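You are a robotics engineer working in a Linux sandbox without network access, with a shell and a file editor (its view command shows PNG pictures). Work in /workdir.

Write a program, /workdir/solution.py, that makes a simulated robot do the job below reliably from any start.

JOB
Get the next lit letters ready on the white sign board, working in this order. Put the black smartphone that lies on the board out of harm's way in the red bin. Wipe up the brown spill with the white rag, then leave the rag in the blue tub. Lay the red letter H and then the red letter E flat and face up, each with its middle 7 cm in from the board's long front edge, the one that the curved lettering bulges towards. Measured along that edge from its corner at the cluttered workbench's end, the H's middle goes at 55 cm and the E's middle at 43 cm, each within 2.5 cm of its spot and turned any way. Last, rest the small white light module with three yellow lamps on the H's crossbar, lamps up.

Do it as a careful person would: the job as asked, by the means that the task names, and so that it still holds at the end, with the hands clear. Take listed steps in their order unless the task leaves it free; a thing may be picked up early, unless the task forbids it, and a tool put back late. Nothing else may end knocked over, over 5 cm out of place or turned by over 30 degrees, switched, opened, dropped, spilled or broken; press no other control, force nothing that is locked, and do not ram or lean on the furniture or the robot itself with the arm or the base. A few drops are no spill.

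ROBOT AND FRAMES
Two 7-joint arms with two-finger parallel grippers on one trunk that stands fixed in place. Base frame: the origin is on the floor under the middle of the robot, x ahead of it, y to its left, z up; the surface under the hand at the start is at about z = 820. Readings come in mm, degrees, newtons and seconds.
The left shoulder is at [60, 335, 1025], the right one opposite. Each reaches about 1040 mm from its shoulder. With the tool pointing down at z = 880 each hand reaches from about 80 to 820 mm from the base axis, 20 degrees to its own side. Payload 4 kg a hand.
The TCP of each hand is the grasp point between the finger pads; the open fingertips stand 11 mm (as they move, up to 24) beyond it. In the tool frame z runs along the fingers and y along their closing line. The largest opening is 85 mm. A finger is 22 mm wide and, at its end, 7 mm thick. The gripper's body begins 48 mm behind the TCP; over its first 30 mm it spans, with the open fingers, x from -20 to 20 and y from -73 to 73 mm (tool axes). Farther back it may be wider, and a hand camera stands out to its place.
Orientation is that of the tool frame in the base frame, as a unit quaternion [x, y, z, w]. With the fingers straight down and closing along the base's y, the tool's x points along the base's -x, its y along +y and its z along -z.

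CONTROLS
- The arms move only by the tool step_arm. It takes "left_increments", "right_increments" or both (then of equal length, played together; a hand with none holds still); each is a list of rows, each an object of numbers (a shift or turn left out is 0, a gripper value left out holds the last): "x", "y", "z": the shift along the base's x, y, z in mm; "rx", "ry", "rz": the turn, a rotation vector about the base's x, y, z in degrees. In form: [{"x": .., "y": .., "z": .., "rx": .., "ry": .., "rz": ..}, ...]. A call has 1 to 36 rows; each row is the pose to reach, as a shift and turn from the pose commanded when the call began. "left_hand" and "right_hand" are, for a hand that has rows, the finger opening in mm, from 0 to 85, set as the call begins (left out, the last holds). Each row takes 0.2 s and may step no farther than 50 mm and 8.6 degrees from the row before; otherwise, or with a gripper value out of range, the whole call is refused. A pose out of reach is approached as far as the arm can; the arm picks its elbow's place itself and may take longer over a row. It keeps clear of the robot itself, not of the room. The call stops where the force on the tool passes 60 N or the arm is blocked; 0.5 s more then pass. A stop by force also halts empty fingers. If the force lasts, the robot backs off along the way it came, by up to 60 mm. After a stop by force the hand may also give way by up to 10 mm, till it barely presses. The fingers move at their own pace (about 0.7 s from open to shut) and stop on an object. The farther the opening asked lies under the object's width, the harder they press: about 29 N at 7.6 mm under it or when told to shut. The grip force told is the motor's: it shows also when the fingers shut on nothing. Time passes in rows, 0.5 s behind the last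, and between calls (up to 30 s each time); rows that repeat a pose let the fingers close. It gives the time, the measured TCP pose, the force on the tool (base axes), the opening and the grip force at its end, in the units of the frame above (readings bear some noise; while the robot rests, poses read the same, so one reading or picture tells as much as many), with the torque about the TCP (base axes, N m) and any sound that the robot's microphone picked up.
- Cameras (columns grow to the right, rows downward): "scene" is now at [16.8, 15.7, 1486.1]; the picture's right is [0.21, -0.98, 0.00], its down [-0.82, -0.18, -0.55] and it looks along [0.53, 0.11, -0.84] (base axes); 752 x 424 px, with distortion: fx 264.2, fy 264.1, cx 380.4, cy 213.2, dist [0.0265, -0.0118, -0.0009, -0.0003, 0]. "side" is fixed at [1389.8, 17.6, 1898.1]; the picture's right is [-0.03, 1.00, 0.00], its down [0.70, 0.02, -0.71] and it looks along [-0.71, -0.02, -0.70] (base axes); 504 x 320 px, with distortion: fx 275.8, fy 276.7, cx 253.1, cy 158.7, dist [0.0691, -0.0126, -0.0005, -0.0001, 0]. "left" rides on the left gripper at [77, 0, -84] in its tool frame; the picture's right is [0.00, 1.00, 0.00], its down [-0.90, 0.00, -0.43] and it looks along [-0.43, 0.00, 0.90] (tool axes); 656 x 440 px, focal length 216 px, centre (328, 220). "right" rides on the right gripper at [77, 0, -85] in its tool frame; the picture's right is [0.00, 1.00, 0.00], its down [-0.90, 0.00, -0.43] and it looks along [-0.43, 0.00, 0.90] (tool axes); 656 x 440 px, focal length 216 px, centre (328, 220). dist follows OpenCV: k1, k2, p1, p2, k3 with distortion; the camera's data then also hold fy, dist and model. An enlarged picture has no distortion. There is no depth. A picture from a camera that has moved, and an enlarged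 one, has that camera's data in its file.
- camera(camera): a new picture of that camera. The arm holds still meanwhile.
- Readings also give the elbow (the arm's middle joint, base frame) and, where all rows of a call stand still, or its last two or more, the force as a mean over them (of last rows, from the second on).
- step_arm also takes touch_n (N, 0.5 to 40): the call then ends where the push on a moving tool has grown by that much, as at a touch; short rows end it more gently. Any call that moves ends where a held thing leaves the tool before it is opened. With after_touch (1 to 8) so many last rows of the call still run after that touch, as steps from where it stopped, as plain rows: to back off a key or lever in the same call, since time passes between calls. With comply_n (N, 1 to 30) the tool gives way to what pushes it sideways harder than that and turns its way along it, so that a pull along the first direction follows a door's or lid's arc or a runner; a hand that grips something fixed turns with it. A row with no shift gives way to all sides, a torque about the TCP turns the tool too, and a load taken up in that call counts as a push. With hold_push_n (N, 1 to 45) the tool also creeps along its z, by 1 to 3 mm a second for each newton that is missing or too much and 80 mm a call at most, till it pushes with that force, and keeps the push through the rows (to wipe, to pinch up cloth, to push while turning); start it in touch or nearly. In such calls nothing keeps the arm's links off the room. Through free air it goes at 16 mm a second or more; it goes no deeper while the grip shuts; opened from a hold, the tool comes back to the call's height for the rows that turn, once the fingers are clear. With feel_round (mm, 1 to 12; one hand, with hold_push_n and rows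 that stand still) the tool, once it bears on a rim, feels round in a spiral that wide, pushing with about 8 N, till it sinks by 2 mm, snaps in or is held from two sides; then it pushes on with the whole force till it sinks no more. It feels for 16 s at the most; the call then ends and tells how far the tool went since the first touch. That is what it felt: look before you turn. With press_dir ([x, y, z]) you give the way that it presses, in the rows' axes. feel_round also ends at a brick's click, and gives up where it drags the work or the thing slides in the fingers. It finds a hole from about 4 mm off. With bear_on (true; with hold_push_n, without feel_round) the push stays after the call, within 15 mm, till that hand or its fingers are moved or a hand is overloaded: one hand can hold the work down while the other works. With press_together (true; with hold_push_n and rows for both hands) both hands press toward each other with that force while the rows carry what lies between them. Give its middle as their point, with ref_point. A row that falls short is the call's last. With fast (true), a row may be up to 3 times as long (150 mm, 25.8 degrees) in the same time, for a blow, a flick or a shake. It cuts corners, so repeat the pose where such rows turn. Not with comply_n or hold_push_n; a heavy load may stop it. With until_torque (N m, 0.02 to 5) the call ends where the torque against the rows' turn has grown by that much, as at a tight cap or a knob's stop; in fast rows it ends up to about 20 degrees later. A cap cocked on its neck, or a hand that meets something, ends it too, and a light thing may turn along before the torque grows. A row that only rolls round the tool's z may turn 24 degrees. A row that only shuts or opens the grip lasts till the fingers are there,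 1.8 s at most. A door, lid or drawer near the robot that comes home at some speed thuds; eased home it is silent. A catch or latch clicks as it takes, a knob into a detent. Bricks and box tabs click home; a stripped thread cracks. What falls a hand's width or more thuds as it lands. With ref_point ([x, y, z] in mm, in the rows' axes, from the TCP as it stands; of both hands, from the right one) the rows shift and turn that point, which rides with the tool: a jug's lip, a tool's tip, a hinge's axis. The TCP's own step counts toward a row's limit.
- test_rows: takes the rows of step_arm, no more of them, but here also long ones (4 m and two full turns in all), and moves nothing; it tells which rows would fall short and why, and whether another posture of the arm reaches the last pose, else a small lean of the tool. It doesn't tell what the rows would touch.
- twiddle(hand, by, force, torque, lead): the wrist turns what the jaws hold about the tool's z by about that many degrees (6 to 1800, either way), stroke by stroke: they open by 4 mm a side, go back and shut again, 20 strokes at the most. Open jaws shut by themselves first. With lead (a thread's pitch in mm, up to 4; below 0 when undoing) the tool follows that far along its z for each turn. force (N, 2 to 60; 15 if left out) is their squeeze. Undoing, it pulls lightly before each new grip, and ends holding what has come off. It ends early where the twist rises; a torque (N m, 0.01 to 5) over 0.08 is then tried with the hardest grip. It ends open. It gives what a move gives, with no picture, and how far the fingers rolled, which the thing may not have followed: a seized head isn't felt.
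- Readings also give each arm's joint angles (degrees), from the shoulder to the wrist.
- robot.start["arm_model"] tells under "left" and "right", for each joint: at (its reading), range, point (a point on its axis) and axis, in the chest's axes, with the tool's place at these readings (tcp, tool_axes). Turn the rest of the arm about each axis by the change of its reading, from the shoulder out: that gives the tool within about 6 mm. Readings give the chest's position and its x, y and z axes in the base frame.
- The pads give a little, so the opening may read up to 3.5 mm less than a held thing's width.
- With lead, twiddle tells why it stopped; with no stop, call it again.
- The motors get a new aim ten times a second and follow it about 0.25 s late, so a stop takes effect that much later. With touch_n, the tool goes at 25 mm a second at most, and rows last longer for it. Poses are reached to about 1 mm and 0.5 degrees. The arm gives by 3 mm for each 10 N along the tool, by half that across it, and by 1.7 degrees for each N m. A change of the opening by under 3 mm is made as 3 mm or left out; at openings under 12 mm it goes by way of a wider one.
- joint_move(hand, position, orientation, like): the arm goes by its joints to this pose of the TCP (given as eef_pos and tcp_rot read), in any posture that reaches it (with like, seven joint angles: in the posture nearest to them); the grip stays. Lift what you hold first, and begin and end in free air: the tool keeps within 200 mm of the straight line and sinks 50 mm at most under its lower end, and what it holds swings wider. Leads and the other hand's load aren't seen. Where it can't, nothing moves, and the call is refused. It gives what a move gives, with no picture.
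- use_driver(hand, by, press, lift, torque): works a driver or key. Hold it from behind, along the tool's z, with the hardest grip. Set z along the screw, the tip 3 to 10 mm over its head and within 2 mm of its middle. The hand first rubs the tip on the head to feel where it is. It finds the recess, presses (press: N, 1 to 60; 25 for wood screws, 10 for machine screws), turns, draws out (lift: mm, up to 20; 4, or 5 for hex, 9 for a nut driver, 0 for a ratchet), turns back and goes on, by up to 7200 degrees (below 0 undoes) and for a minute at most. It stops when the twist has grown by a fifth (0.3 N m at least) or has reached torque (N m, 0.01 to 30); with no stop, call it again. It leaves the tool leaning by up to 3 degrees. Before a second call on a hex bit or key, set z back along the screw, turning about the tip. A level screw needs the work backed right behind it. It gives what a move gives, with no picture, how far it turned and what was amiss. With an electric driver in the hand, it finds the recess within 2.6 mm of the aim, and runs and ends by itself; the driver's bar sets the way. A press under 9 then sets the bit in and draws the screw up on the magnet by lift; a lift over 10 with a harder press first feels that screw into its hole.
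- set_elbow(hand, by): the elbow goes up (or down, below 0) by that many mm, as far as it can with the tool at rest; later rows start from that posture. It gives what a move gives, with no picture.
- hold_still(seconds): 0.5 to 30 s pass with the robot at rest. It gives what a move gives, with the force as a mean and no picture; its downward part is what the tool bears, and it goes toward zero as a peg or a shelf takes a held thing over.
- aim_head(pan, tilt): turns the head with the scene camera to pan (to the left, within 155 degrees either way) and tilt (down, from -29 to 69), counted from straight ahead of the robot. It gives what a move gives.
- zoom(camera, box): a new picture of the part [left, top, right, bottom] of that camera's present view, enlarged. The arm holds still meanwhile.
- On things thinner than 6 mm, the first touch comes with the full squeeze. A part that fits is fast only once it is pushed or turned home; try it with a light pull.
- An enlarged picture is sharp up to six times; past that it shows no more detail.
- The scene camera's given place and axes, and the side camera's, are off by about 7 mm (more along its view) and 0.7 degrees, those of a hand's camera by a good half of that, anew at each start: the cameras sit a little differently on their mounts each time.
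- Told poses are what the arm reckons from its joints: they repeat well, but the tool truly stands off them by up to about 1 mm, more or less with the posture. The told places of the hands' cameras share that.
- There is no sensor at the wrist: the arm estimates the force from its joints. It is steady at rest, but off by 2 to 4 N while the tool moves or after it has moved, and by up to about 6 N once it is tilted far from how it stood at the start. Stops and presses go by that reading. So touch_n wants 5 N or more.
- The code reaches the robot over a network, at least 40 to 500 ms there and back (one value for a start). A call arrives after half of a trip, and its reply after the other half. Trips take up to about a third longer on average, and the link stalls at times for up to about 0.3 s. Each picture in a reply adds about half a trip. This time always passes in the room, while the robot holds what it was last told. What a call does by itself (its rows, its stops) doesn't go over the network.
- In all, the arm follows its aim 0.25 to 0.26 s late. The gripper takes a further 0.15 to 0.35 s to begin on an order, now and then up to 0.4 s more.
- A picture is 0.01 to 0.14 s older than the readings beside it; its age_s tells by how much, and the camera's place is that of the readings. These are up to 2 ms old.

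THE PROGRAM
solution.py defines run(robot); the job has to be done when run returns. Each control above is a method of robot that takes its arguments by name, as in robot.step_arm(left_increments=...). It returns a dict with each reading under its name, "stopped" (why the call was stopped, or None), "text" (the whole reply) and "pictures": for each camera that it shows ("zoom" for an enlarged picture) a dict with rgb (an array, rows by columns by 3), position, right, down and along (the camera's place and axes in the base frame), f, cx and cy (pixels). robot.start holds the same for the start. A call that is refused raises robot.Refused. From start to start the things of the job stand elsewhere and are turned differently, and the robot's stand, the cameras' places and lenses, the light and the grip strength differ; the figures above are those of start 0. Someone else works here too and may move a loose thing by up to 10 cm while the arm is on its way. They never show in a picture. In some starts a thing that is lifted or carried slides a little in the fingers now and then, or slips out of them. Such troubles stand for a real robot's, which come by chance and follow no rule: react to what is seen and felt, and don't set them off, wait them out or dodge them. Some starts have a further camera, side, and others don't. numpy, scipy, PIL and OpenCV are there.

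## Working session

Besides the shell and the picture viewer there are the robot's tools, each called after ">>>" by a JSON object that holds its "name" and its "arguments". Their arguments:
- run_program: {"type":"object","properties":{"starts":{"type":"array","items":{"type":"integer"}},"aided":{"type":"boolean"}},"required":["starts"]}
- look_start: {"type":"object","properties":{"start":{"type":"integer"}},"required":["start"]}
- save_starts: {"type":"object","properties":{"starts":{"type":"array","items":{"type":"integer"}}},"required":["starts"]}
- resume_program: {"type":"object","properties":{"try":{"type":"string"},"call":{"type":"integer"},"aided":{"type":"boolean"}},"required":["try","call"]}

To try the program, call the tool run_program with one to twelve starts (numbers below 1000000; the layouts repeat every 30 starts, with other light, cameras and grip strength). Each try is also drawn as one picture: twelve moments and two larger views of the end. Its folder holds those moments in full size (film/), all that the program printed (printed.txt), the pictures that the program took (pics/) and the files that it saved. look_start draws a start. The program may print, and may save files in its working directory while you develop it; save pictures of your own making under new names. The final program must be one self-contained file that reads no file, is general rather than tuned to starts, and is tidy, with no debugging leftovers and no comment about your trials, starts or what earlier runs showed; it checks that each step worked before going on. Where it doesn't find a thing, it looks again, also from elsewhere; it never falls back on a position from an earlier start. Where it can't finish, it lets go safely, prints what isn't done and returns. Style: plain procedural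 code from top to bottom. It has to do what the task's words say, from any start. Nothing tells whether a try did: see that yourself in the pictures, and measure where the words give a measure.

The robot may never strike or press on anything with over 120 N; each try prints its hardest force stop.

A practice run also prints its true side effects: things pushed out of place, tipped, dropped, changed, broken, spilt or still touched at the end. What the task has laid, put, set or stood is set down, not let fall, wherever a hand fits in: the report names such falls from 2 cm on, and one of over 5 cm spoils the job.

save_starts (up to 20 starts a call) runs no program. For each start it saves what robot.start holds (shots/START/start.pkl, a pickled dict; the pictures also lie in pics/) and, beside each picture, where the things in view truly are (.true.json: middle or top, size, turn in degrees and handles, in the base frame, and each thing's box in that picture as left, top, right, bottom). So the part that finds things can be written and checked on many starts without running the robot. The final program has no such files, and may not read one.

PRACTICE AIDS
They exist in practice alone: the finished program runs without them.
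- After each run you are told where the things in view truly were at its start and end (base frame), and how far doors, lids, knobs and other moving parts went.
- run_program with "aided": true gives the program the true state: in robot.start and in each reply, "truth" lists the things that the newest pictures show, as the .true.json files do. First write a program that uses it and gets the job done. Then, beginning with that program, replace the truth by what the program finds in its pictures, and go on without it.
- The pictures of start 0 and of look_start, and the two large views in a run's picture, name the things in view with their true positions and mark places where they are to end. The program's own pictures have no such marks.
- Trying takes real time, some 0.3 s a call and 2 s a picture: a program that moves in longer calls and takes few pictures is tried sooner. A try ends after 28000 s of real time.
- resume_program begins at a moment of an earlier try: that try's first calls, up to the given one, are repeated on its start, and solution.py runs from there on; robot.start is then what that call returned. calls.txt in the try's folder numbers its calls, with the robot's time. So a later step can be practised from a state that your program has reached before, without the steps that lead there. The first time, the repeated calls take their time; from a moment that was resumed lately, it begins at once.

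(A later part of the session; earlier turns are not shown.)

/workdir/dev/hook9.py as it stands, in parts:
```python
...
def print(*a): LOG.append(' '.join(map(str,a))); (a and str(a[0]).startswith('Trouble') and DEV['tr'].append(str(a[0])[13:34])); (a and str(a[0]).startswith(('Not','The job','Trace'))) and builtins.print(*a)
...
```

>>> {"name": "run_program", "arguments": {"starts": [557,558,559,560,561,562,563,564,565,566,567,585], "aided": false}}

```text
start 557: the program ran to its end; ended at 522 s after 249 calls; force stops 0; side effects: none; picture: runs/055_start557/film.png
truly, at the start (base frame, mm): black smartphone middle [474.0, 452.0, 825.0], turned 70.0 degrees; parts bin middle [801.0, 643.0, 883.0], turned -106.0 degrees; white rag middle [455.0, 98.0, 827.0], its own corners [[387.0, 93.0, 822.0], [408.0, 68.0, 821.0], [490.0, 41.0, 821.0], [458.0, 39.0, 827.0]], 52% lying open; blue plastic tub middle [620.0, 90.0, 843.0], turned -90.0 degrees; red letter h middle [249.0, 357.0, 826.0], turned -90.0 degrees; sign board top [540.0, 150.0, 820.0], turned -90.0 degrees; red letter e middle [199.0, 205.0, 826.0], turned -90.0 degrees; light module middle [298.0, 234.0, 822.0], turned -49.0 degrees; blue backing liner middle [435.0, -140.0, 829.0], its own corners [[362.0, -129.0, 826.0], [780.0, -4.0, 823.0], [780.0, -4.0, 829.0], [361.0, -133.0, 822.0]], 99% lying open; self-adhesive light strip middle [434.0, -140.0, 829.0], its own corners [[402.0, -145.0, 821.0], [781.0, -5.0, 823.0], [781.0, -5.0, 829.0], [401.0, -150.0, 821.0]], 98% lying open; curled blue liner scrap middle [305.0, -169.0, 834.0], its own corners [[338.0, -242.0, 837.0], [335.0, -139.0, 829.0], [339.0, -137.0, 827.0], [338.0, -237.0, 837.0]], 66% lying open
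truly, at the end (base frame, mm): black smartphone middle [781.0, 652.0, 830.0], turned 74.0 degrees; parts bin middle [801.0, 644.0, 883.0], turned -106.0 degrees; white rag middle [617.0, 93.0, 837.0], its own corners [[565.0, 71.0, 844.0], [589.0, 59.0, 824.0], [669.0, 70.0, 829.0], [645.0, 63.0, 824.0]], 28% lying open; blue plastic tub middle [620.0, 90.0, 843.0], turned -90.0 degrees; red letter h middle [199.0, 92.0, 825.0], turned -150.0 degrees; sign board top [540.0, 150.0, 820.0], turned -90.0 degrees; red letter e middle [202.0, -28.0, 825.0], turned 120.0 degrees; light module middle [199.0, 89.0, 832.0], turned 30.0 degrees; curled blue liner scrap middle [305.0, -169.0, 834.0], its own corners [[338.0, -242.0, 837.0], [335.0, -139.0, 829.0], [339.0, -137.0, 827.0], [338.0, -237.0, 837.0]], 66% lying open; self-adhesive light strip middle [434.0, -140.0, 829.0], its own corners [[402.0, -145.0, 821.0], [781.0, -5.0, 823.0], [781.0, -5.0, 829.0], [401.0, -150.0, 821.0]], 98% lying open; blue backing liner middle [435.0, -140.0, 829.0], its own corners [[362.0, -129.0, 826.0], [780.0, -4.0, 823.0], [780.0, -4.0, 829.0], [361.0, -133.0, 822.0]], 99% lying open
truly, parts that move: black smartphone side button slides from 0 (shut) to 1 (open) mm: -0 at the start, -0 to -0 on the way, -0 at the end
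Trouble: the H is no longer in the fingers.
Trouble: the E is no longer in the fingers.
Trouble: the E is no longer in the fingers.
The job is done.

start 558: the program ran to its end; ended at 468 s after 241 calls; force stops 0; side effects: none; picture: runs/055_start558/film.png
truly, at the start (base frame, mm): black smartphone middle [670.0, 344.0, 825.0], turned 23.0 degrees; parts bin middle [758.0, 695.0, 883.0], turned -166.0 degrees; white rag middle [505.0, 148.0, 827.0], its own corners [[437.0, 143.0, 822.0], [458.0, 118.0, 821.0], [540.0, 91.0, 821.0], [508.0, 89.0, 827.0]], 52% lying open; blue plastic tub middle [670.0, 140.0, 843.0], turned -90.0 degrees; red letter h middle [297.0, 661.0, 825.0], turned -90.0 degrees; sign board top [590.0, 200.0, 820.0], turned -90.0 degrees; red letter e middle [244.0, 415.0, 825.0], turned -90.0 degrees; light module middle [381.0, 497.0, 823.0], turned -158.0 degrees; curled blue liner scrap middle [355.0, -119.0, 834.0], its own corners [[388.0, -192.0, 837.0], [385.0, -89.0, 829.0], [389.0, -87.0, 827.0], [388.0, -187.0, 837.0]], 66% lying open; self-adhesive light strip middle [484.0, -90.0, 829.0], its own corners [[452.0, -95.0, 821.0], [831.0, 45.0, 823.0], [831.0, 45.0, 829.0], [451.0, -100.0, 821.0]], 98% lying open; blue backing liner middle [485.0, -90.0, 829.0], its own corners [[412.0, -79.0, 826.0], [830.0, 46.0, 823.0], [830.0, 46.0, 829.0], [411.0, -83.0, 822.0]], 99% lying open
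truly, at the end (base frame, mm): black smartphone middle [765.0, 697.0, 830.0], turned -166.0 degrees; parts bin middle [760.0, 694.0, 883.0], turned -166.0 degrees; white rag middle [668.0, 145.0, 836.0], its own corners [[613.0, 127.0, 843.0], [639.0, 114.0, 825.0], [708.0, 114.0, 825.0], [693.0, 116.0, 825.0]], 28% lying open; blue plastic tub middle [670.0, 140.0, 843.0], turned -90.0 degrees; red letter h middle [249.0, 139.0, 825.0], turned -140.0 degrees; sign board top [590.0, 200.0, 820.0], turned -90.0 degrees; red letter e middle [247.0, 19.0, 825.0], turned 110.0 degrees; light module middle [248.0, 139.0, 832.0], turned -140.0 degrees; curled blue liner scrap middle [355.0, -119.0, 834.0], its own corners [[388.0, -192.0, 837.0], [385.0, -89.0, 829.0], [389.0, -87.0, 827.0], [388.0, -187.0, 837.0]], 66% lying open; self-adhesive light strip middle [484.0, -90.0, 829.0], its own corners [[452.0, -95.0, 821.0], [831.0, 45.0, 823.0], [831.0, 45.0, 829.0], [451.0, -100.0, 821.0]], 98% lying open; blue backing liner middle [485.0, -90.0, 829.0], its own corners [[412.0, -79.0, 826.0], [830.0, 46.0, 823.0], [830.0, 46.0, 829.0], [411.0, -83.0, 822.0]], 99% lying open
truly, parts that move: black smartphone side button slides from 0 (shut) to 1 (open) mm: -0 at the start, -0 to -0 on the way, -0 at the end
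Trouble: the E is no longer in the fingers.
Trouble: the phone is no longer in the fingers.
The job is done.

start 559: the program ran to its end; ended at 471 s after 211 calls; force stops 0; side effects: none; picture: runs/055_start559/film.png
truly, at the start (base frame, mm): black smartphone middle [734.0, 317.0, 825.0], turned -176.0 degrees; parts bin middle [736.0, 665.0, 883.0], turned 160.0 degrees; white rag middle [505.0, 148.0, 827.0], its own corners [[437.0, 143.0, 822.0], [458.0, 118.0, 821.0], [540.0, 91.0, 821.0], [508.0, 89.0, 827.0]], 52% lying open; blue plastic tub middle [655.0, 137.0, 843.0], turned -79.0 degrees; red letter h middle [278.0, 560.0, 825.0], turned -90.0 degrees; sign board top [590.0, 200.0, 820.0], turned -90.0 degrees; red letter e middle [262.0, 448.0, 825.0], turned -90.0 degrees; light module middle [390.0, 164.0, 822.0], turned -176.0 degrees; curled blue liner scrap middle [355.0, -119.0, 834.0], its own corners [[388.0, -192.0, 837.0], [385.0, -89.0, 829.0], [389.0, -87.0, 827.0], [388.0, -187.0, 837.0]], 66% lying open; self-adhesive light strip middle [484.0, -90.0, 829.0], its own corners [[452.0, -95.0, 821.0], [831.0, 45.0, 823.0], [831.0, 45.0, 829.0], [451.0, -100.0, 821.0]], 98% lying open; blue backing liner middle [485.0, -90.0, 829.0], its own corners [[412.0, -79.0, 826.0], [830.0, 46.0, 823.0], [830.0, 46.0, 829.0], [411.0, -83.0, 822.0]], 99% lying open
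truly, at the end (base frame, mm): black smartphone middle [741.0, 669.0, 829.0], turned -20.0 degrees; parts bin middle [735.0, 666.0, 883.0], turned 160.0 degrees; white rag middle [652.0, 138.0, 839.0], its own corners [[602.0, 118.0, 835.0], [626.0, 110.0, 828.0], [685.0, 105.0, 824.0], [677.0, 105.0, 830.0]], 26% lying open; blue plastic tub middle [655.0, 137.0, 843.0], turned -79.0 degrees; red letter h middle [248.0, 140.0, 825.0], turned -140.0 degrees; sign board top [590.0, 200.0, 820.0], turned -90.0 degrees; red letter e middle [248.0, 20.0, 825.0], turned 110.0 degrees; light module middle [247.0, 141.0, 832.0], turned -140.0 degrees; curled blue liner scrap middle [355.0, -119.0, 834.0], its own corners [[388.0, -192.0, 837.0], [385.0, -89.0, 829.0], [389.0, -87.0, 827.0], [388.0, -187.0, 837.0]], 66% lying open; self-adhesive light strip middle [484.0, -90.0, 829.0], its own corners [[452.0, -95.0, 821.0], [831.0, 45.0, 823.0], [831.0, 45.0, 829.0], [451.0, -100.0, 821.0]], 98% lying open; blue backing liner middle [485.0, -90.0, 829.0], its own corners [[412.0, -79.0, 826.0], [830.0, 46.0, 823.0], [830.0, 46.0, 829.0], [411.0, -83.0, 822.0]], 99% lying open
truly, parts that move: black smartphone side button slides from 0 (shut) to 1 (open) mm: -0 at the start, -0 to -0 on the way, -0 at the end
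Trouble: the H is no longer in the fingers.
Trouble: the H is no longer in the fingers.
The job is done.

start 560: the program ran to its end; ended at 365 s after 191 calls; force stops 0; side effects: none; picture: runs/055_start560/film.png
truly, at the start (base frame, mm): black smartphone middle [596.0, 499.0, 825.0], turned 105.0 degrees; parts bin middle [650.0, 681.0, 882.0], turned -77.0 degrees; white rag middle [455.0, 248.0, 827.0], its own corners [[387.0, 243.0, 822.0], [408.0, 218.0, 821.0], [490.0, 191.0, 821.0], [458.0, 189.0, 827.0]], 52% lying open; blue plastic tub middle [643.0, 348.0, 843.0], turned 4.0 degrees; red letter h middle [244.0, 705.0, 825.0], turned -90.0 degrees; sign board top [540.0, 300.0, 820.0], turned -90.0 degrees; red letter e middle [192.0, 555.0, 825.0], turned -90.0 degrees; light module middle [328.0, 497.0, 823.0], turned 148.0 degrees; blue backing liner middle [435.0, 10.0, 829.0], its own corners [[362.0, 21.0, 826.0], [780.0, 146.0, 823.0], [780.0, 146.0, 829.0], [361.0, 17.0, 822.0]], 99% lying open; self-adhesive light strip middle [434.0, 10.0, 829.0], its own corners [[402.0, 5.0, 821.0], [781.0, 145.0, 823.0], [781.0, 145.0, 829.0], [401.0, 0.0, 821.0]], 98% lying open; curled blue liner scrap middle [305.0, -19.0, 834.0], its own corners [[338.0, -92.0, 837.0], [335.0, 11.0, 829.0], [339.0, 13.0, 827.0], [338.0, -87.0, 837.0]], 66% lying open
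truly, at the end (base frame, mm): black smartphone middle [626.0, 676.0, 829.0], turned 103.0 degrees; parts bin middle [651.0, 682.0, 883.0], turned -77.0 degrees; white rag middle [640.0, 348.0, 837.0], its own corners [[587.0, 330.0, 851.0], [600.0, 327.0, 829.0], [668.0, 329.0, 824.0], [652.0, 315.0, 824.0]], 28% lying open; blue plastic tub middle [643.0, 348.0, 843.0], turned 4.0 degrees; red letter h middle [204.0, 235.0, 826.0], turned -120.0 degrees; sign board top [540.0, 300.0, 820.0], turned -90.0 degrees; red letter e middle [199.0, 117.0, 825.0], turned -140.0 degrees; light module middle [204.0, 235.0, 833.0], turned 60.0 degrees; curled blue liner scrap middle [305.0, -19.0, 834.0], its own corners [[338.0, -92.0, 837.0], [335.0, 11.0, 829.0], [339.0, 13.0, 827.0], [338.0, -87.0, 837.0]], 66% lying open; self-adhesive light strip middle [434.0, 10.0, 829.0], its own corners [[402.0, 5.0, 821.0], [781.0, 145.0, 823.0], [781.0, 145.0, 829.0], [401.0, 0.0, 821.0]], 98% lying open; blue backing liner middle [435.0, 10.0, 829.0], its own corners [[362.0, 21.0, 826.0], [780.0, 146.0, 823.0], [780.0, 146.0, 829.0], [361.0, 17.0, 822.0]], 99% lying open; small black relay middle [604.0, -624.0, 814.0], turned -86.0 degrees
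truly, parts that move: black smartphone side button slides from 0 (shut) to 1 (open) mm: -0 at the start, -0 to -0 on the way, -0 at the end
The job is done.

start 561: the program ran to its end; ended at 419 s after 226 calls; force stops 0; side effects: none; picture: runs/055_start561/film.png
truly, at the start (base frame, mm): black smartphone middle [704.0, 307.0, 825.0], turned 124.0 degrees; parts bin middle [818.0, 665.0, 883.0], turned 147.0 degrees; white rag middle [505.0, 148.0, 827.0], its own corners [[437.0, 143.0, 822.0], [458.0, 118.0, 821.0], [540.0, 91.0, 821.0], [508.0, 89.0, 827.0]], 52% lying open; blue plastic tub middle [670.0, 140.0, 843.0], turned -90.0 degrees; red letter h middle [295.0, 607.0, 825.0], turned -90.0 degrees; sign board top [590.0, 200.0, 820.0], turned -90.0 degrees; red letter e middle [253.0, 393.0, 825.0], turned -90.0 degrees; light module middle [493.0, 284.0, 822.0], turned -54.0 degrees; curled blue liner scrap middle [355.0, -119.0, 834.0], its own corners [[388.0, -192.0, 837.0], [385.0, -89.0, 829.0], [389.0, -87.0, 827.0], [388.0, -187.0, 837.0]], 66% lying open; self-adhesive light strip middle [484.0, -90.0, 829.0], its own corners [[452.0, -95.0, 821.0], [831.0, 45.0, 823.0], [831.0, 45.0, 829.0], [451.0, -100.0, 821.0]], 98% lying open; blue backing liner middle [485.0, -90.0, 829.0], its own corners [[412.0, -79.0, 826.0], [830.0, 46.0, 823.0], [830.0, 46.0, 829.0], [411.0, -83.0, 822.0]], 99% lying open
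truly, at the end (base frame, mm): black smartphone middle [826.0, 665.0, 829.0], turned 148.0 degrees; parts bin middle [819.0, 662.0, 883.0], turned 146.0 degrees; white rag middle [666.0, 139.0, 837.0], its own corners [[618.0, 121.0, 830.0], [641.0, 108.0, 825.0], [697.0, 118.0, 824.0], [688.0, 107.0, 834.0]], 25% lying open; blue plastic tub middle [670.0, 140.0, 843.0], turned -90.0 degrees; red letter h middle [248.0, 138.0, 825.0], turned -140.0 degrees; sign board top [590.0, 200.0, 820.0], turned -90.0 degrees; red letter e middle [248.0, 18.0, 825.0], turned 110.0 degrees; light module middle [246.0, 135.0, 832.0], turned 40.0 degrees; curled blue liner scrap middle [355.0, -119.0, 834.0], its own corners [[388.0, -192.0, 837.0], [385.0, -89.0, 829.0], [389.0, -87.0, 827.0], [388.0, -187.0, 837.0]], 66% lying open; self-adhesive light strip middle [484.0, -90.0, 829.0], its own corners [[452.0, -95.0, 821.0], [831.0, 45.0, 823.0], [831.0, 45.0, 829.0], [451.0, -100.0, 821.0]], 98% lying open; blue backing liner middle [485.0, -90.0, 829.0], its own corners [[412.0, -79.0, 826.0], [830.0, 46.0, 823.0], [830.0, 46.0, 829.0], [411.0, -83.0, 822.0]], 99% lying open
truly, parts that move: black smartphone side button slides from 0 (shut) to 1 (open) mm: -0 at the start, -0 to -0 on the way, -0 at the end
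The job is done.

start 562: the program ran to its end; ended at 483 s after 259 calls; force stops 0; side effects: none; picture: runs/055_start562/film.png
truly, at the start (base frame, mm): black smartphone middle [714.0, 441.0, 825.0], turned 108.0 degrees; parts bin middle [902.0, 791.0, 883.0], turned 140.0 degrees; white rag middle [555.0, 248.0, 827.0], its own corners [[487.0, 243.0, 822.0], [508.0, 218.0, 821.0], [590.0, 191.0, 821.0], [558.0, 189.0, 827.0]], 52% lying open; blue plastic tub middle [702.0, 256.0, 843.0], turned 82.0 degrees; red letter h middle [310.0, 711.0, 825.0], turned -90.0 degrees; sign board top [640.0, 300.0, 820.0], turned -90.0 degrees; red letter e middle [272.0, 473.0, 825.0], turned -90.0 degrees; light module middle [461.0, 394.0, 822.0], turned -27.0 degrees; curled blue liner scrap middle [405.0, -19.0, 834.0], its own corners [[438.0, -92.0, 837.0], [435.0, 11.0, 829.0], [439.0, 13.0, 827.0], [438.0, -87.0, 837.0]], 66% lying open; self-adhesive light strip middle [534.0, 10.0, 829.0], its own corners [[502.0, 5.0, 821.0], [881.0, 145.0, 823.0], [881.0, 145.0, 829.0], [501.0, 0.0, 821.0]], 98% lying open; blue backing liner middle [535.0, 10.0, 829.0], its own corners [[462.0, 21.0, 826.0], [880.0, 146.0, 823.0], [880.0, 146.0, 829.0], [461.0, 17.0, 822.0]], 99% lying open
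truly, at the end (base frame, mm): black smartphone middle [898.0, 777.0, 829.0], turned 135.0 degrees; parts bin middle [892.0, 771.0, 883.0], turned 136.0 degrees; white rag middle [701.0, 253.0, 837.0], its own corners [[645.0, 248.0, 838.0], [666.0, 229.0, 828.0], [723.0, 225.0, 824.0], [704.0, 228.0, 824.0]], 28% lying open; blue plastic tub middle [702.0, 256.0, 843.0], turned 82.0 degrees; red letter h middle [299.0, 240.0, 826.0], turned -110.0 degrees; sign board top [640.0, 300.0, 820.0], turned -90.0 degrees; red letter e middle [298.0, 119.0, 825.0], turned -130.0 degrees; light module middle [298.0, 239.0, 833.0], turned -110.0 degrees; curled blue liner scrap middle [405.0, -19.0, 834.0], its own corners [[438.0, -92.0, 837.0], [435.0, 11.0, 829.0], [439.0, 13.0, 827.0], [438.0, -87.0, 837.0]], 66% lying open; self-adhesive light strip middle [534.0, 10.0, 829.0], its own corners [[502.0, 5.0, 821.0], [881.0, 145.0, 823.0], [881.0, 145.0, 829.0], [501.0, 0.0, 821.0]], 98% lying open; blue backing liner middle [535.0, 10.0, 829.0], its own corners [[462.0, 21.0, 826.0], [880.0, 146.0, 823.0], [880.0, 146.0, 829.0], [461.0, 17.0, 822.0]], 99% lying open
truly, parts that move: black smartphone side button slides from 0 (shut) to 1 (open) mm: -0 at the start, -0 to -0 on the way, -0 at the end
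Trouble: the E is no longer in the fingers.
Trouble: the E is no longer in the fingers.
The job is done.

start 563: the program ran to its end; ended at 383 s after 194 calls; force stops 0; side effects: none; picture: runs/055_start563/film.png
truly, at the start (base frame, mm): black smartphone middle [623.0, 398.0, 825.0], turned 89.0 degrees; parts bin middle [769.0, 659.0, 883.0], turned -46.0 degrees; white rag middle [505.0, 148.0, 827.0], its own corners [[437.0, 143.0, 822.0], [458.0, 118.0, 821.0], [540.0, 91.0, 821.0], [508.0, 89.0, 827.0]], 52% lying open; blue plastic tub middle [698.0, 209.0, 843.0], turned -156.0 degrees; red letter h middle [283.0, 577.0, 825.0], turned -90.0 degrees; sign board top [590.0, 200.0, 820.0], turned -90.0 degrees; red letter e middle [265.0, 454.0, 825.0], turned -90.0 degrees; light module middle [368.0, 471.0, 823.0], turned 40.0 degrees; curled blue liner scrap middle [355.0, -119.0, 834.0], its own corners [[388.0, -192.0, 837.0], [385.0, -89.0, 829.0], [389.0, -87.0, 827.0], [388.0, -187.0, 837.0]], 66% lying open; self-adhesive light strip middle [484.0, -90.0, 829.0], its own corners [[452.0, -95.0, 821.0], [831.0, 45.0, 823.0], [831.0, 45.0, 829.0], [451.0, -100.0, 821.0]], 98% lying open; blue backing liner middle [485.0, -90.0, 829.0], its own corners [[412.0, -79.0, 826.0], [830.0, 46.0, 823.0], [830.0, 46.0, 829.0], [411.0, -83.0, 822.0]], 99% lying open
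truly, at the end (base frame, mm): black smartphone middle [753.0, 640.0, 829.0], turned 133.0 degrees; parts bin middle [769.0, 658.0, 883.0], turned -47.0 degrees; white rag middle [695.0, 209.0, 837.0], its own corners [[645.0, 185.0, 838.0], [671.0, 177.0, 824.0], [741.0, 191.0, 824.0], [726.0, 185.0, 824.0]], 24% lying open; blue plastic tub middle [698.0, 209.0, 843.0], turned -156.0 degrees; red letter h middle [248.0, 139.0, 825.0], turned -140.0 degrees; sign board top [590.0, 200.0, 820.0], turned -90.0 degrees; red letter e middle [250.0, 17.0, 825.0], turned 110.0 degrees; light module middle [249.0, 137.0, 832.0], turned 40.0 degrees; curled blue liner scrap middle [355.0, -119.0, 834.0], its own corners [[388.0, -192.0, 837.0], [385.0, -89.0, 829.0], [389.0, -87.0, 827.0], [388.0, -187.0, 837.0]], 66% lying open; self-adhesive light strip middle [484.0, -90.0, 829.0], its own corners [[452.0, -95.0, 821.0], [831.0, 45.0, 823.0], [831.0, 45.0, 829.0], [451.0, -100.0, 821.0]], 98% lying open; blue backing liner middle [485.0, -90.0, 829.0], its own corners [[412.0, -79.0, 826.0], [830.0, 46.0, 823.0], [830.0, 46.0, 829.0], [411.0, -83.0, 822.0]], 99% lying open
truly, parts that move: black smartphone side button slides from 0 (shut) to 1 (open) mm: -0 at the start, -0 to -0 on the way, -0 at the end
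The job is done.

start 564: the program ran to its end; ended at 353 s after 185 calls; force stops 0; side effects: none; picture: runs/055_start564/film.png
truly, at the start (base frame, mm): black smartphone middle [623.0, 483.0, 825.0], turned -86.0 degrees; parts bin middle [498.0, 727.0, 884.0], turned 90.0 degrees; white rag middle [505.0, 248.0, 827.0], its own corners [[437.0, 243.0, 822.0], [458.0, 218.0, 821.0], [540.0, 191.0, 821.0], [508.0, 189.0, 827.0]], 52% lying open; blue plastic tub middle [670.0, 240.0, 843.0], turned -90.0 degrees; red letter h middle [259.0, 541.0, 825.0], turned -90.0 degrees; sign board top [590.0, 300.0, 820.0], turned -90.0 degrees; red letter e middle [229.0, 383.0, 825.0], turned -90.0 degrees; light module middle [385.0, 309.0, 822.0], turned -82.0 degrees; curled blue liner scrap middle [355.0, -19.0, 834.0], its own corners [[388.0, -92.0, 837.0], [385.0, 11.0, 829.0], [389.0, 13.0, 827.0], [388.0, -87.0, 837.0]], 66% lying open; blue backing liner middle [485.0, 10.0, 829.0], its own corners [[412.0, 21.0, 826.0], [830.0, 146.0, 823.0], [830.0, 146.0, 829.0], [411.0, 17.0, 822.0]], 99% lying open; self-adhesive light strip middle [484.0, 10.0, 829.0], its own corners [[452.0, 5.0, 821.0], [831.0, 145.0, 823.0], [831.0, 145.0, 829.0], [451.0, 0.0, 821.0]], 98% lying open
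truly, at the end (base frame, mm): black smartphone middle [506.0, 729.0, 830.0], turned -90.0 degrees; parts bin middle [498.0, 729.0, 884.0], turned 90.0 degrees; white rag middle [674.0, 255.0, 836.0], its own corners [[617.0, 269.0, 858.0], [628.0, 248.0, 840.0], [688.0, 223.0, 824.0], [671.0, 215.0, 831.0]], 26% lying open; blue plastic tub middle [670.0, 240.0, 843.0], turned -90.0 degrees; red letter h middle [249.0, 242.0, 826.0], turned -120.0 degrees; sign board top [590.0, 300.0, 820.0], turned -90.0 degrees; red letter e middle [249.0, 121.0, 825.0], turned -140.0 degrees; light module middle [250.0, 243.0, 833.0], turned 60.0 degrees; curled blue liner scrap middle [355.0, -19.0, 834.0], its own corners [[388.0, -92.0, 837.0], [385.0, 11.0, 829.0], [389.0, 13.0, 827.0], [388.0, -87.0, 837.0]], 66% lying open; self-adhesive light strip middle [484.0, 10.0, 829.0], its own corners [[452.0, 5.0, 821.0], [831.0, 145.0, 823.0], [831.0, 145.0, 829.0], [451.0, 0.0, 821.0]], 98% lying open; blue backing liner middle [485.0, 10.0, 829.0], its own corners [[412.0, 21.0, 826.0], [830.0, 146.0, 823.0], [830.0, 146.0, 829.0], [411.0, 17.0, 822.0]], 99% lying open
truly, parts that move: black smartphone side button slides from 0 (shut) to 1 (open) mm: -0 at the start, -0 to -0 on the way, -0 at the end
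The job is done.

start 565: the program ran to its end; ended at 407 s after 215 calls; force stops 0; side effects: none; picture: runs/055_start565/film.png
truly, at the start (base frame, mm): black smartphone middle [685.0, 390.0, 825.0], turned 88.0 degrees; parts bin middle [777.0, 665.0, 882.0], turned 86.0 degrees; white rag middle [505.0, 248.0, 827.0], its own corners [[437.0, 243.0, 822.0], [458.0, 218.0, 821.0], [540.0, 191.0, 821.0], [508.0, 189.0, 827.0]], 52% lying open; blue plastic tub middle [670.0, 240.0, 843.0], turned -90.0 degrees; red letter h middle [282.0, 744.0, 825.0], turned -90.0 degrees; sign board top [590.0, 300.0, 820.0], turned -90.0 degrees; red letter e middle [261.0, 511.0, 825.0], turned -90.0 degrees; light module middle [295.0, 579.0, 822.0], turned 114.0 degrees; curled blue liner scrap middle [355.0, -19.0, 834.0], its own corners [[388.0, -92.0, 837.0], [385.0, 11.0, 829.0], [389.0, 13.0, 827.0], [388.0, -87.0, 837.0]], 66% lying open; self-adhesive light strip middle [484.0, 10.0, 829.0], its own corners [[452.0, 5.0, 821.0], [831.0, 145.0, 823.0], [831.0, 145.0, 829.0], [451.0, 0.0, 821.0]], 98% lying open; blue backing liner middle [485.0, 10.0, 829.0], its own corners [[412.0, 21.0, 826.0], [830.0, 146.0, 823.0], [830.0, 146.0, 829.0], [411.0, 17.0, 822.0]], 99% lying open
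truly, at the end (base frame, mm): black smartphone middle [783.0, 669.0, 829.0], turned 85.0 degrees; parts bin middle [778.0, 665.0, 883.0], turned 85.0 degrees; white rag middle [667.0, 239.0, 834.0], its own corners [[611.0, 231.0, 850.0], [626.0, 213.0, 824.0], [692.0, 205.0, 824.0], [677.0, 202.0, 824.0]], 32% lying open; blue plastic tub middle [670.0, 240.0, 843.0], turned -90.0 degrees; red letter h middle [248.0, 240.0, 826.0], turned -120.0 degrees; sign board top [590.0, 300.0, 820.0], turned -90.0 degrees; red letter e middle [250.0, 120.0, 825.0], turned -140.0 degrees; light module middle [250.0, 240.0, 833.0], turned 61.0 degrees; curled blue liner scrap middle [355.0, -19.0, 834.0], its own corners [[388.0, -92.0, 837.0], [385.0, 11.0, 829.0], [389.0, 13.0, 827.0], [388.0, -87.0, 837.0]], 66% lying open; self-adhesive light strip middle [484.0, 10.0, 829.0], its own corners [[452.0, 5.0, 821.0], [831.0, 145.0, 823.0], [831.0, 145.0, 829.0], [451.0, 0.0, 821.0]], 98% lying open; blue backing liner middle [485.0, 10.0, 829.0], its own corners [[412.0, 21.0, 826.0], [830.0, 146.0, 823.0], [830.0, 146.0, 829.0], [411.0, 17.0, 822.0]], 99% lying open
truly, parts that move: black smartphone side button slides from 0 (shut) to 1 (open) mm: -0 at the start, -0 to -0 on the way, -0 at the end
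Trouble: the E is no longer in the fingers.
The job is done.

start 566: the program ran to its end; ended at 411 s after 176 calls; force stops 0; side effects: none; picture: runs/055_start566/film.png
truly, at the start (base frame, mm): black smartphone middle [695.0, 494.0, 825.0], turned 26.0 degrees; parts bin middle [594.0, 785.0, 883.0], turned -145.0 degrees; white rag middle [505.0, 248.0, 827.0], its own corners [[437.0, 243.0, 822.0], [458.0, 218.0, 821.0], [540.0, 191.0, 821.0], [508.0, 189.0, 827.0]], 52% lying open; blue plastic tub middle [670.0, 240.0, 843.0], turned -90.0 degrees; red letter h middle [316.0, 620.0, 825.0], turned -90.0 degrees; sign board top [590.0, 300.0, 820.0], turned -90.0 degrees; red letter e middle [258.0, 509.0, 825.0], turned -90.0 degrees; light module middle [292.0, 370.0, 823.0], turned -94.0 degrees; curled blue liner scrap middle [355.0, -19.0, 834.0], its own corners [[388.0, -92.0, 837.0], [385.0, 11.0, 829.0], [389.0, 13.0, 827.0], [388.0, -87.0, 837.0]], 66% lying open; blue backing liner middle [485.0, 10.0, 829.0], its own corners [[412.0, 21.0, 826.0], [830.0, 146.0, 823.0], [830.0, 146.0, 829.0], [411.0, 17.0, 822.0]], 99% lying open; self-adhesive light strip middle [484.0, 10.0, 829.0], its own corners [[452.0, 5.0, 821.0], [831.0, 145.0, 823.0], [831.0, 145.0, 829.0], [451.0, 0.0, 821.0]], 98% lying open
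truly, at the end (base frame, mm): black smartphone middle [594.0, 784.0, 830.0], turned -145.0 degrees; parts bin middle [594.0, 785.0, 883.0], turned -145.0 degrees; white rag middle [667.0, 246.0, 833.0], its own corners [[613.0, 242.0, 844.0], [622.0, 220.0, 824.0], [703.0, 219.0, 824.0], [672.0, 206.0, 824.0]], 35% lying open; blue plastic tub middle [670.0, 240.0, 843.0], turned -90.0 degrees; red letter h middle [250.0, 240.0, 826.0], turned -120.0 degrees; sign board top [590.0, 300.0, 820.0], turned -90.0 degrees; red letter e middle [249.0, 121.0, 825.0], turned -140.0 degrees; light module middle [250.0, 241.0, 833.0], turned -121.0 degrees; curled blue liner scrap middle [355.0, -19.0, 834.0], its own corners [[388.0, -92.0, 837.0], [385.0, 11.0, 829.0], [389.0, 13.0, 827.0], [388.0, -87.0, 837.0]], 66% lying open; self-adhesive light strip middle [484.0, 10.0, 829.0], its own corners [[452.0, 5.0, 821.0], [831.0, 145.0, 823.0], [831.0, 145.0, 829.0], [451.0, 0.0, 821.0]], 98% lying open; blue backing liner middle [485.0, 10.0, 829.0], its own corners [[412.0, 21.0, 826.0], [830.0, 146.0, 823.0], [830.0, 146.0, 829.0], [411.0, 17.0, 822.0]], 99% lying open
truly, parts that move: black smartphone side button slides from 0 (shut) to 1 (open) mm: -0 at the start, -0 to -0 on the way, -0 at the end
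The job is done.

start 567: the program ran to its end; ended at 352 s after 174 calls; force stops 0; side effects: none; picture: runs/055_start567/film.png
truly, at the start (base frame, mm): black smartphone middle [658.0, 430.0, 825.0], turned -146.0 degrees; parts bin middle [689.0, 723.0, 883.0], turned -163.0 degrees; white rag middle [505.0, 148.0, 827.0], its own corners [[437.0, 143.0, 822.0], [458.0, 118.0, 821.0], [540.0, 91.0, 821.0], [508.0, 89.0, 827.0]], 52% lying open; blue plastic tub middle [677.0, 200.0, 843.0], turned 134.0 degrees; red letter h middle [291.0, 579.0, 825.0], turned -90.0 degrees; sign board top [590.0, 200.0, 820.0], turned -90.0 degrees; red letter e middle [238.0, 455.0, 825.0], turned -90.0 degrees; light module middle [335.0, 256.0, 822.0], turned 47.0 degrees; curled blue liner scrap middle [355.0, -119.0, 834.0], its own corners [[388.0, -192.0, 837.0], [385.0, -89.0, 829.0], [389.0, -87.0, 827.0], [388.0, -187.0, 837.0]], 66% lying open; self-adhesive light strip middle [484.0, -90.0, 829.0], its own corners [[452.0, -95.0, 821.0], [831.0, 45.0, 823.0], [831.0, 45.0, 829.0], [451.0, -100.0, 821.0]], 98% lying open; blue backing liner middle [485.0, -90.0, 829.0], its own corners [[412.0, -79.0, 826.0], [830.0, 46.0, 823.0], [830.0, 46.0, 829.0], [411.0, -83.0, 822.0]], 99% lying open
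truly, at the end (base frame, mm): black smartphone middle [693.0, 723.0, 830.0], turned 17.0 degrees; parts bin middle [689.0, 723.0, 883.0], turned -163.0 degrees; white rag middle [674.0, 200.0, 837.0], its own corners [[626.0, 174.0, 838.0], [651.0, 170.0, 824.0], [727.0, 188.0, 830.0], [700.0, 167.0, 824.0]], 27% lying open; blue plastic tub middle [677.0, 200.0, 843.0], turned 134.0 degrees; red letter h middle [248.0, 140.0, 825.0], turned -140.0 degrees; sign board top [590.0, 200.0, 820.0], turned -90.0 degrees; red letter e middle [248.0, 20.0, 825.0], turned 110.0 degrees; light module middle [248.0, 140.0, 832.0], turned 40.0 degrees; curled blue liner scrap middle [355.0, -119.0, 834.0], its own corners [[388.0, -192.0, 837.0], [385.0, -89.0, 829.0], [389.0, -87.0, 827.0], [388.0, -187.0, 837.0]], 66% lying open; self-adhesive light strip middle [484.0, -90.0, 829.0], its own corners [[452.0, -95.0, 821.0], [831.0, 45.0, 823.0], [831.0, 45.0, 829.0], [451.0, -100.0, 821.0]], 98% lying open; blue backing liner middle [485.0, -90.0, 829.0], its own corners [[412.0, -79.0, 826.0], [830.0, 46.0, 823.0], [830.0, 46.0, 829.0], [411.0, -83.0, 822.0]], 99% lying open
truly, parts that move: black smartphone side button slides from 0 (shut) to 1 (open) mm: -0 at the start, -0 to -0 on the way, -0 at the end
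The job is done.

start 585: the program ran to its end; ended at 480 s after 211 calls; force stops 0; side effects: none; picture: runs/055_start585/film.png
truly, at the start (base frame, mm): black smartphone middle [717.0, 274.0, 825.0], turned -120.0 degrees; parts bin middle [937.0, 580.0, 882.0], turned 111.0 degrees; white rag middle [555.0, 98.0, 827.0], its own corners [[487.0, 93.0, 822.0], [508.0, 68.0, 821.0], [590.0, 41.0, 821.0], [558.0, 39.0, 827.0]], 52% lying open; blue plastic tub middle [732.0, 74.0, 843.0], turned -173.0 degrees; red letter h middle [347.0, 514.0, 825.0], turned -90.0 degrees; sign board top [640.0, 150.0, 820.0], turned -90.0 degrees; red letter e middle [288.0, 256.0, 825.0], turned -90.0 degrees; light module middle [241.0, 177.0, 822.0], turned -116.0 degrees; curled blue liner scrap middle [405.0, -169.0, 834.0], its own corners [[438.0, -242.0, 837.0], [435.0, -139.0, 829.0], [439.0, -137.0, 827.0], [438.0, -237.0, 837.0]], 66% lying open; self-adhesive light strip middle [534.0, -140.0, 829.0], its own corners [[502.0, -145.0, 821.0], [881.0, -5.0, 823.0], [881.0, -5.0, 829.0], [501.0, -150.0, 821.0]], 98% lying open; blue backing liner middle [535.0, -140.0, 829.0], its own corners [[462.0, -129.0, 826.0], [880.0, -4.0, 823.0], [880.0, -4.0, 829.0], [461.0, -133.0, 822.0]], 99% lying open
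truly, at the end (base frame, mm): black smartphone middle [945.0, 582.0, 829.0], turned -68.0 degrees; parts bin middle [940.0, 580.0, 883.0], turned 112.0 degrees; white rag middle [730.0, 72.0, 836.0], its own corners [[682.0, 49.0, 832.0], [709.0, 42.0, 825.0], [764.0, 36.0, 824.0], [752.0, 37.0, 829.0]], 26% lying open; blue plastic tub middle [732.0, 74.0, 843.0], turned -173.0 degrees; red letter h middle [300.0, 92.0, 825.0], turned -140.0 degrees; sign board top [640.0, 150.0, 820.0], turned -90.0 degrees; red letter e middle [298.0, -28.0, 825.0], turned -130.0 degrees; light module middle [303.0, 93.0, 832.0], turned 40.0 degrees; curled blue liner scrap middle [405.0, -169.0, 834.0], its own corners [[438.0, -242.0, 837.0], [435.0, -139.0, 829.0], [439.0, -137.0, 827.0], [438.0, -237.0, 837.0]], 66% lying open; self-adhesive light strip middle [534.0, -140.0, 829.0], its own corners [[502.0, -145.0, 821.0], [881.0, -5.0, 823.0], [881.0, -5.0, 829.0], [501.0, -150.0, 821.0]], 98% lying open; blue backing liner middle [535.0, -140.0, 829.0], its own corners [[462.0, -129.0, 826.0], [880.0, -4.0, 823.0], [880.0, -4.0, 829.0], [461.0, -133.0, 822.0]], 99% lying open
truly, parts that move: black smartphone side button slides from 0 (shut) to 1 (open) mm: -0 at the start, -0 to -0 on the way, -0 at the end
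The job is done.
```

```bash
cd /workdir/dev; python3 finalview.py 055; cmp /workdir/solution.py final_v8.py && echo same; ls -la /workdir; wc -l /workdir/solution.py
```

```text
557 [421. 313.] [33, 34, 35, 36]
558 [473. 372.] [44, 45, 46, 47]
559 [472. 371.] [26, 27, 28, 29]
560 [418. 468.] [31, 32, 33, 34]
561 [472. 371.] [40, 41, 42, 43]
562 [521. 471.] [44, 45, 46, 47]
563 [469. 368.] [32, 33, 34, 35]
564 [474. 474.] [31, 32, 33, 34]
565 [476. 474.] [37, 38, 39, 40]
566 [469. 469.] [28, 29, 30, 31]
567 [470. 372.] [27, 28, 29, 30]
585 [522. 323.] [36, 37, 38, 39]
same
total 108
drwxr-xr-x   7 agent agent  4096 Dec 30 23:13 .
drwxr-xr-x  22 root  root   4096 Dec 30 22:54 ..
drwxr-xr-x  12 agent agent  4096 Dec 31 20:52 dev
drwxr-xr-x   2 agent agent  4096 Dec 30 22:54 pics
drwxr-xr-x 221 agent agent 12288 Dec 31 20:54 runs
drwxr-xr-x  32 agent agent  4096 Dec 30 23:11 shots
-rw-r--r--   1 agent agent 72071 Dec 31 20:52 solution.py
drwxr-xr-x   3 agent agent  4096 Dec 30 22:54 start0
1486 /workdir/solution.py
```

View /workdir/dev/m1.png

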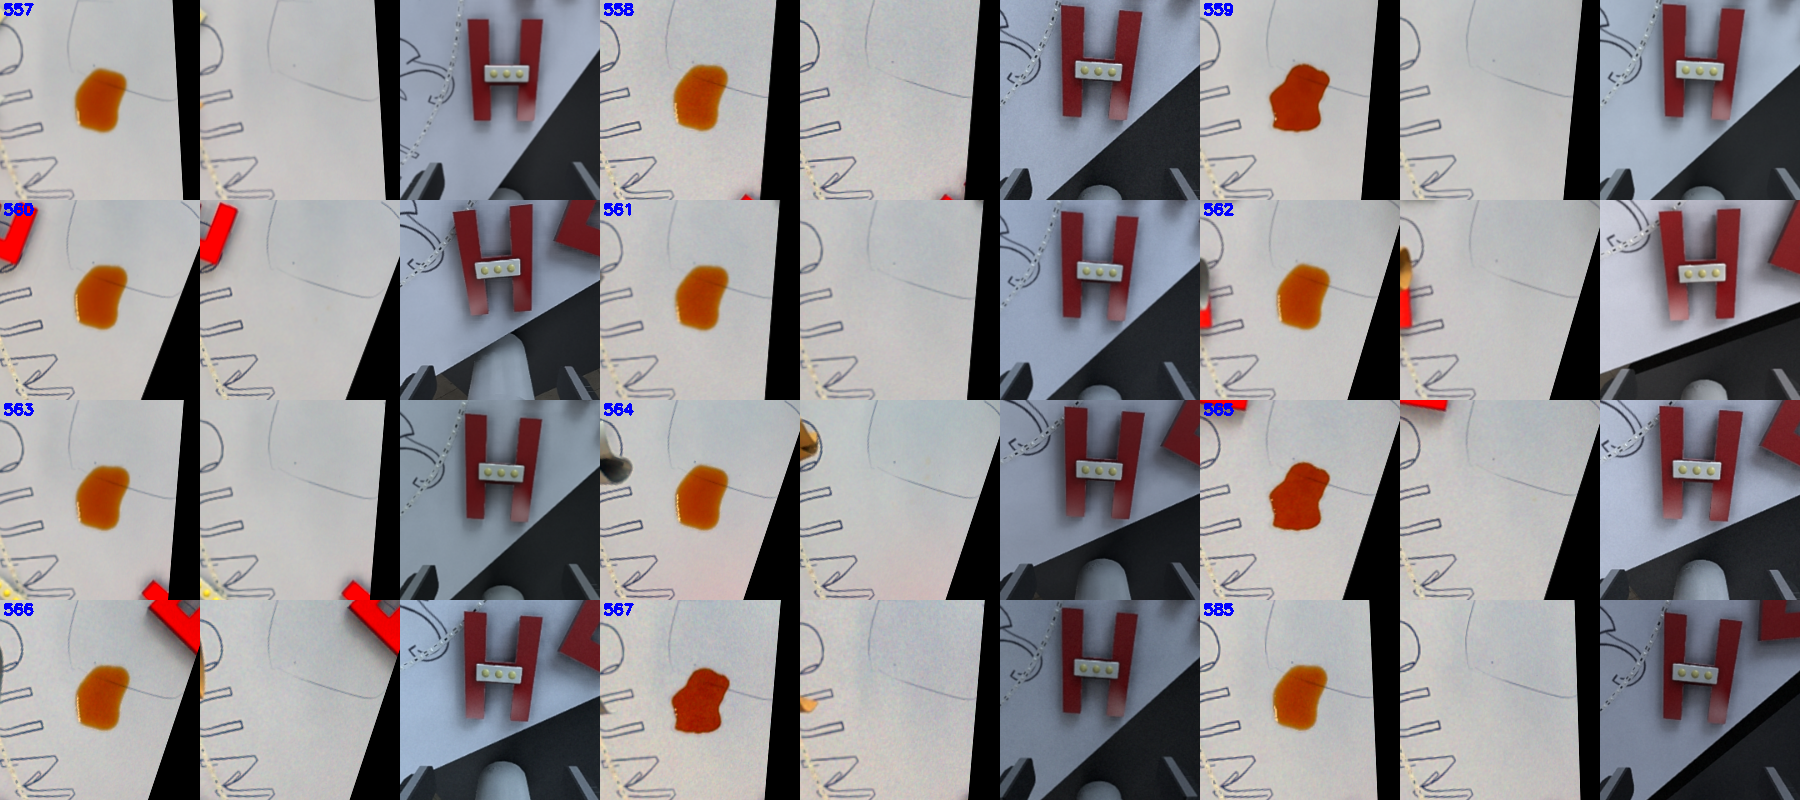

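```bash
cd /workdir/dev; cat finalview.py; ls /workdir/runs | tail -20
```

```text
# final builds: spill area before / after wiping (colour stretched), and the last close picture of the H
import sys, glob, json, pickle, numpy as np, cv2
sys.path.insert(0,'/workdir')
import solution as S
S.world['mount']=np.zeros(6)
def load(f):
    p=json.load(open(f)); p={k:np.array(v,float) if isinstance(v,list) else v for k,v in p.items()}
    p['rgb']=cv2.imread(f[:-5]+'.png')[...,::-1]; return p
ims=[]
for d in sorted(glob.glob('/workdir/runs/'+sys.argv[1]+'*')):
    P=[load(f) for f in sorted(glob.glob(d+'/pics/*_left.json'),key=lambda s:int(s.split('/')[-1].split('_')[0]))]
    sur=[]
    for p in P[1:8]:
        v=np.ones(p['rgb'].shape[:2],np.float32); v[260:]=0; sur.append(S.prepare(p,v))
    S.world['board']=S.find_board(sur)
    if S.world['board'] is None: S.world['board']=np.array([50,-600,90.])
    mid=S.find_spill(sur).mean(0); g=S.grid_over(mid-110,mid+110,1.1)
    I=[i for i,p in enumerate(P) if i>8 and abs(p['position'][2]-1150)<12 and np.abs(S.project(p,np.array([[*mid,820.]]))[0]-(328,100)).max()<70]
    row=[]
    for i in (I[0],I[-1]):
        q=dict(P[i],valid=np.ones((440,656),np.float32))
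        im=np.dstack([S.top_view(dict(q,c=q['rgb'][...,k].astype(np.float32)),('c',),g)[0] for k in range(3)])
        w=np.median(im.reshape(-1,3),0); gr=(im/w).mean(2,keepdims=True); row.append(np.clip((gr+3*(im/w-gr))*190,0,255))
    row.append(P[-1]['rgb'][60:300,208:448])
    im=np.hstack([cv2.resize(np.asarray(r,np.float32),(200,200)) for r in row]).astype(np.uint8)
    cv2.putText(im,d.split('start')[1],(3,14),0,.5,(0,0,255),2); ims.append(im); print(d[-3:],mid.round(),I)
while len(ims)%3: ims.append(np.zeros_like(ims[0]))
cv2.imwrite('m1.png',np.vstack([np.hstack(ims[i:i+3]) for i in range(0,len(ims),3)])[...,::-1])
051_start553
051_start554
052_start554
053_start554
054_start546
054_start547
054_start554
054_start555
055_start557
055_start558
055_start559
055_start560
055_start561
055_start562
055_start563
055_start564
055_start565
055_start566
055_start567
055_start585
```

```bash
cd /workdir; for d in runs/055_*; do echo "== $d"; cat $d/printed.txt | cut -c1-200; done; ls runs/055_start557; rm -rf /workdir/__pycache__; python3 - <<'E'
import ast
s=open('/workdir/solution.py').read(); ast.parse(s)
import re
print([ (i+1,l) for i,l in enumerate(s.splitlines()) if re.search(r'truth|open\(|pickle|imwrite|imread|DEV|start \d|trial',l)])
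E
```

```text
== runs/055_start557
Trouble: the H is no longer in the fingers.
Trouble: the E is no longer in the fingers.
Trouble: the E is no longer in the fingers.
The job is done.
== runs/055_start558
Trouble: the E is no longer in the fingers.
Trouble: the phone is no longer in the fingers.
The job is done.
== runs/055_start559
Trouble: the H is no longer in the fingers.
Trouble: the H is no longer in the fingers.
The job is done.
== runs/055_start560
The job is done.
== runs/055_start561
The job is done.
== runs/055_start562
Trouble: the E is no longer in the fingers.
Trouble: the E is no longer in the fingers.
The job is done.
== runs/055_start563
The job is done.
== runs/055_start564
The job is done.
== runs/055_start565
Trouble: the E is no longer in the fingers.
The job is done.
== runs/055_start566
The job is done.
== runs/055_start567
The job is done.
== runs/055_start585
The job is done.
calls.txt
film
film.png
pics
printed.txt
solution.py
[(548, '            trials = [place, *(place + stride * moves)]'), (550, '                      for at in trials]'), (551, '            place = trials[np.argmax(covers)]'), (1018, '        trials = [np.array([*xy, *middle[2:]]) for xy in np.linspace(stop, world["spill"].mean(0), 15)]'), (1019, '        poses.append(max(trials, key=lambda pose: min(gap(pose, boxes, others), 8)))')]
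```

```bash
cd /workdir; sed -n 1,40p solution.py; echo ...; sed -n '/^def run/,$p' solution.py
```

```text
"""Tidy the sign board and lay out the letters H and E and the light module, with the left arm and its camera.

Lengths are in mm and angles in degrees, in the base frame.
A place is (x, y, yaw) on the board. A pose of the tool is (x, y, z, yaw, pitch, roll): yaw is the heading of the
camera's side of the hand, and with pitch and roll 0 the fingers point straight down.
A step that goes wrong raises RuntimeError; the hand is then freed and the step is tried anew.
"""
from collections import namedtuple
from functools import cache, partial

import cv2
import numpy as np
from scipy.optimize import least_squares
from scipy.spatial import cKDTree
from scipy.spatial.transform import Rotation

BOARD_Z = 820.0
BOARD_SIZE = (1400.0, 950.0)
THINGS = ("phone", "tub", "bin", "H", "E", "module", "rag")
SLABS = ("phone", "H", "E")
SPOTS = {"H": (550.0, 70.0), "E": (430.0, 70.0)}

SHOULDER = np.array([60.0, 335.0, 1025.0])
UPPER_ARM, FOREARM, WRIST_TO_TCP = 421.0, 314.0, 309.5
WRIST_REACH = (250.0, 729.0)
WRIST_AHEAD = 20.0
WRIST_BEND = 112.0
CLEARANCE = 15.0
ELBOW_ROOM = 65.0
RIGHT_HAND_ASIDE = (400, -560, 1200)
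SURVEY = [(330, 720, 1090, 90, 10, 0), (430, 540, 1090, 75, 5, 0), (540, 520, 1180, 20, 35, 0),
          (520, 350, 1120, 0, 10, 0), (330, 320, 1000, 0, 0, 0), (380, 300, 1060, -90, 0, 0),
          (330, -60, 1150, -100, 30, 0)]

# Each thing is a set of upright blocks: middle x, y, half length, half width, corner radius, bottom, top.
# Its x axis runs along its long side. "marks" are the blocks that bear its colour, if not all do; "foot" scales the
# outline at the board; "turns" is the period of the outline, and "spin" the step between turns that look much alike;
# "least" is the merit from which it counts as seen; "leeway" is the shift from which it counts as moved;
# "hover" gives the heights from which it is looked at as the hand comes down on it.
SHAPES = {
...
def run(robot):
    world.clear()
    world.update(
        now=robot.start,            # the latest readings
        mount=np.zeros(6),          # shift and turn by which the hand camera is off its told place
        at={},                      # the place of each thing
        shows={},                   # the shape as which each thing was last seen
        clutter=np.zeros((0, 3)),   # points over whatever else lies on the board
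        held=None,                  # the thing in the hand and its grip
        cramped=False,              # whether the arm has fallen short, or a roll has swung its elbow aside
        slipped=set(),              # things that have slipped out of the fingers
        fallen=None,                # a letter that has just slipped and may lie on something
        missed=[],                  # things that the hand did not get hold of, with the grips tried
        doubted=[],                 # things that seemed to have moved, with their places
        surveys=0)
    to_do = list(STEPS)
    while to_do and attempt(robot, to_do[0][1]):
        to_do.pop(0)
    let_go(robot)
    world["fallen"] = None
    attempt(robot, return_bin)
    print("Not done: " + "; ".join(words for words, _ in to_do) + "." if to_do else "The job is done.")
```

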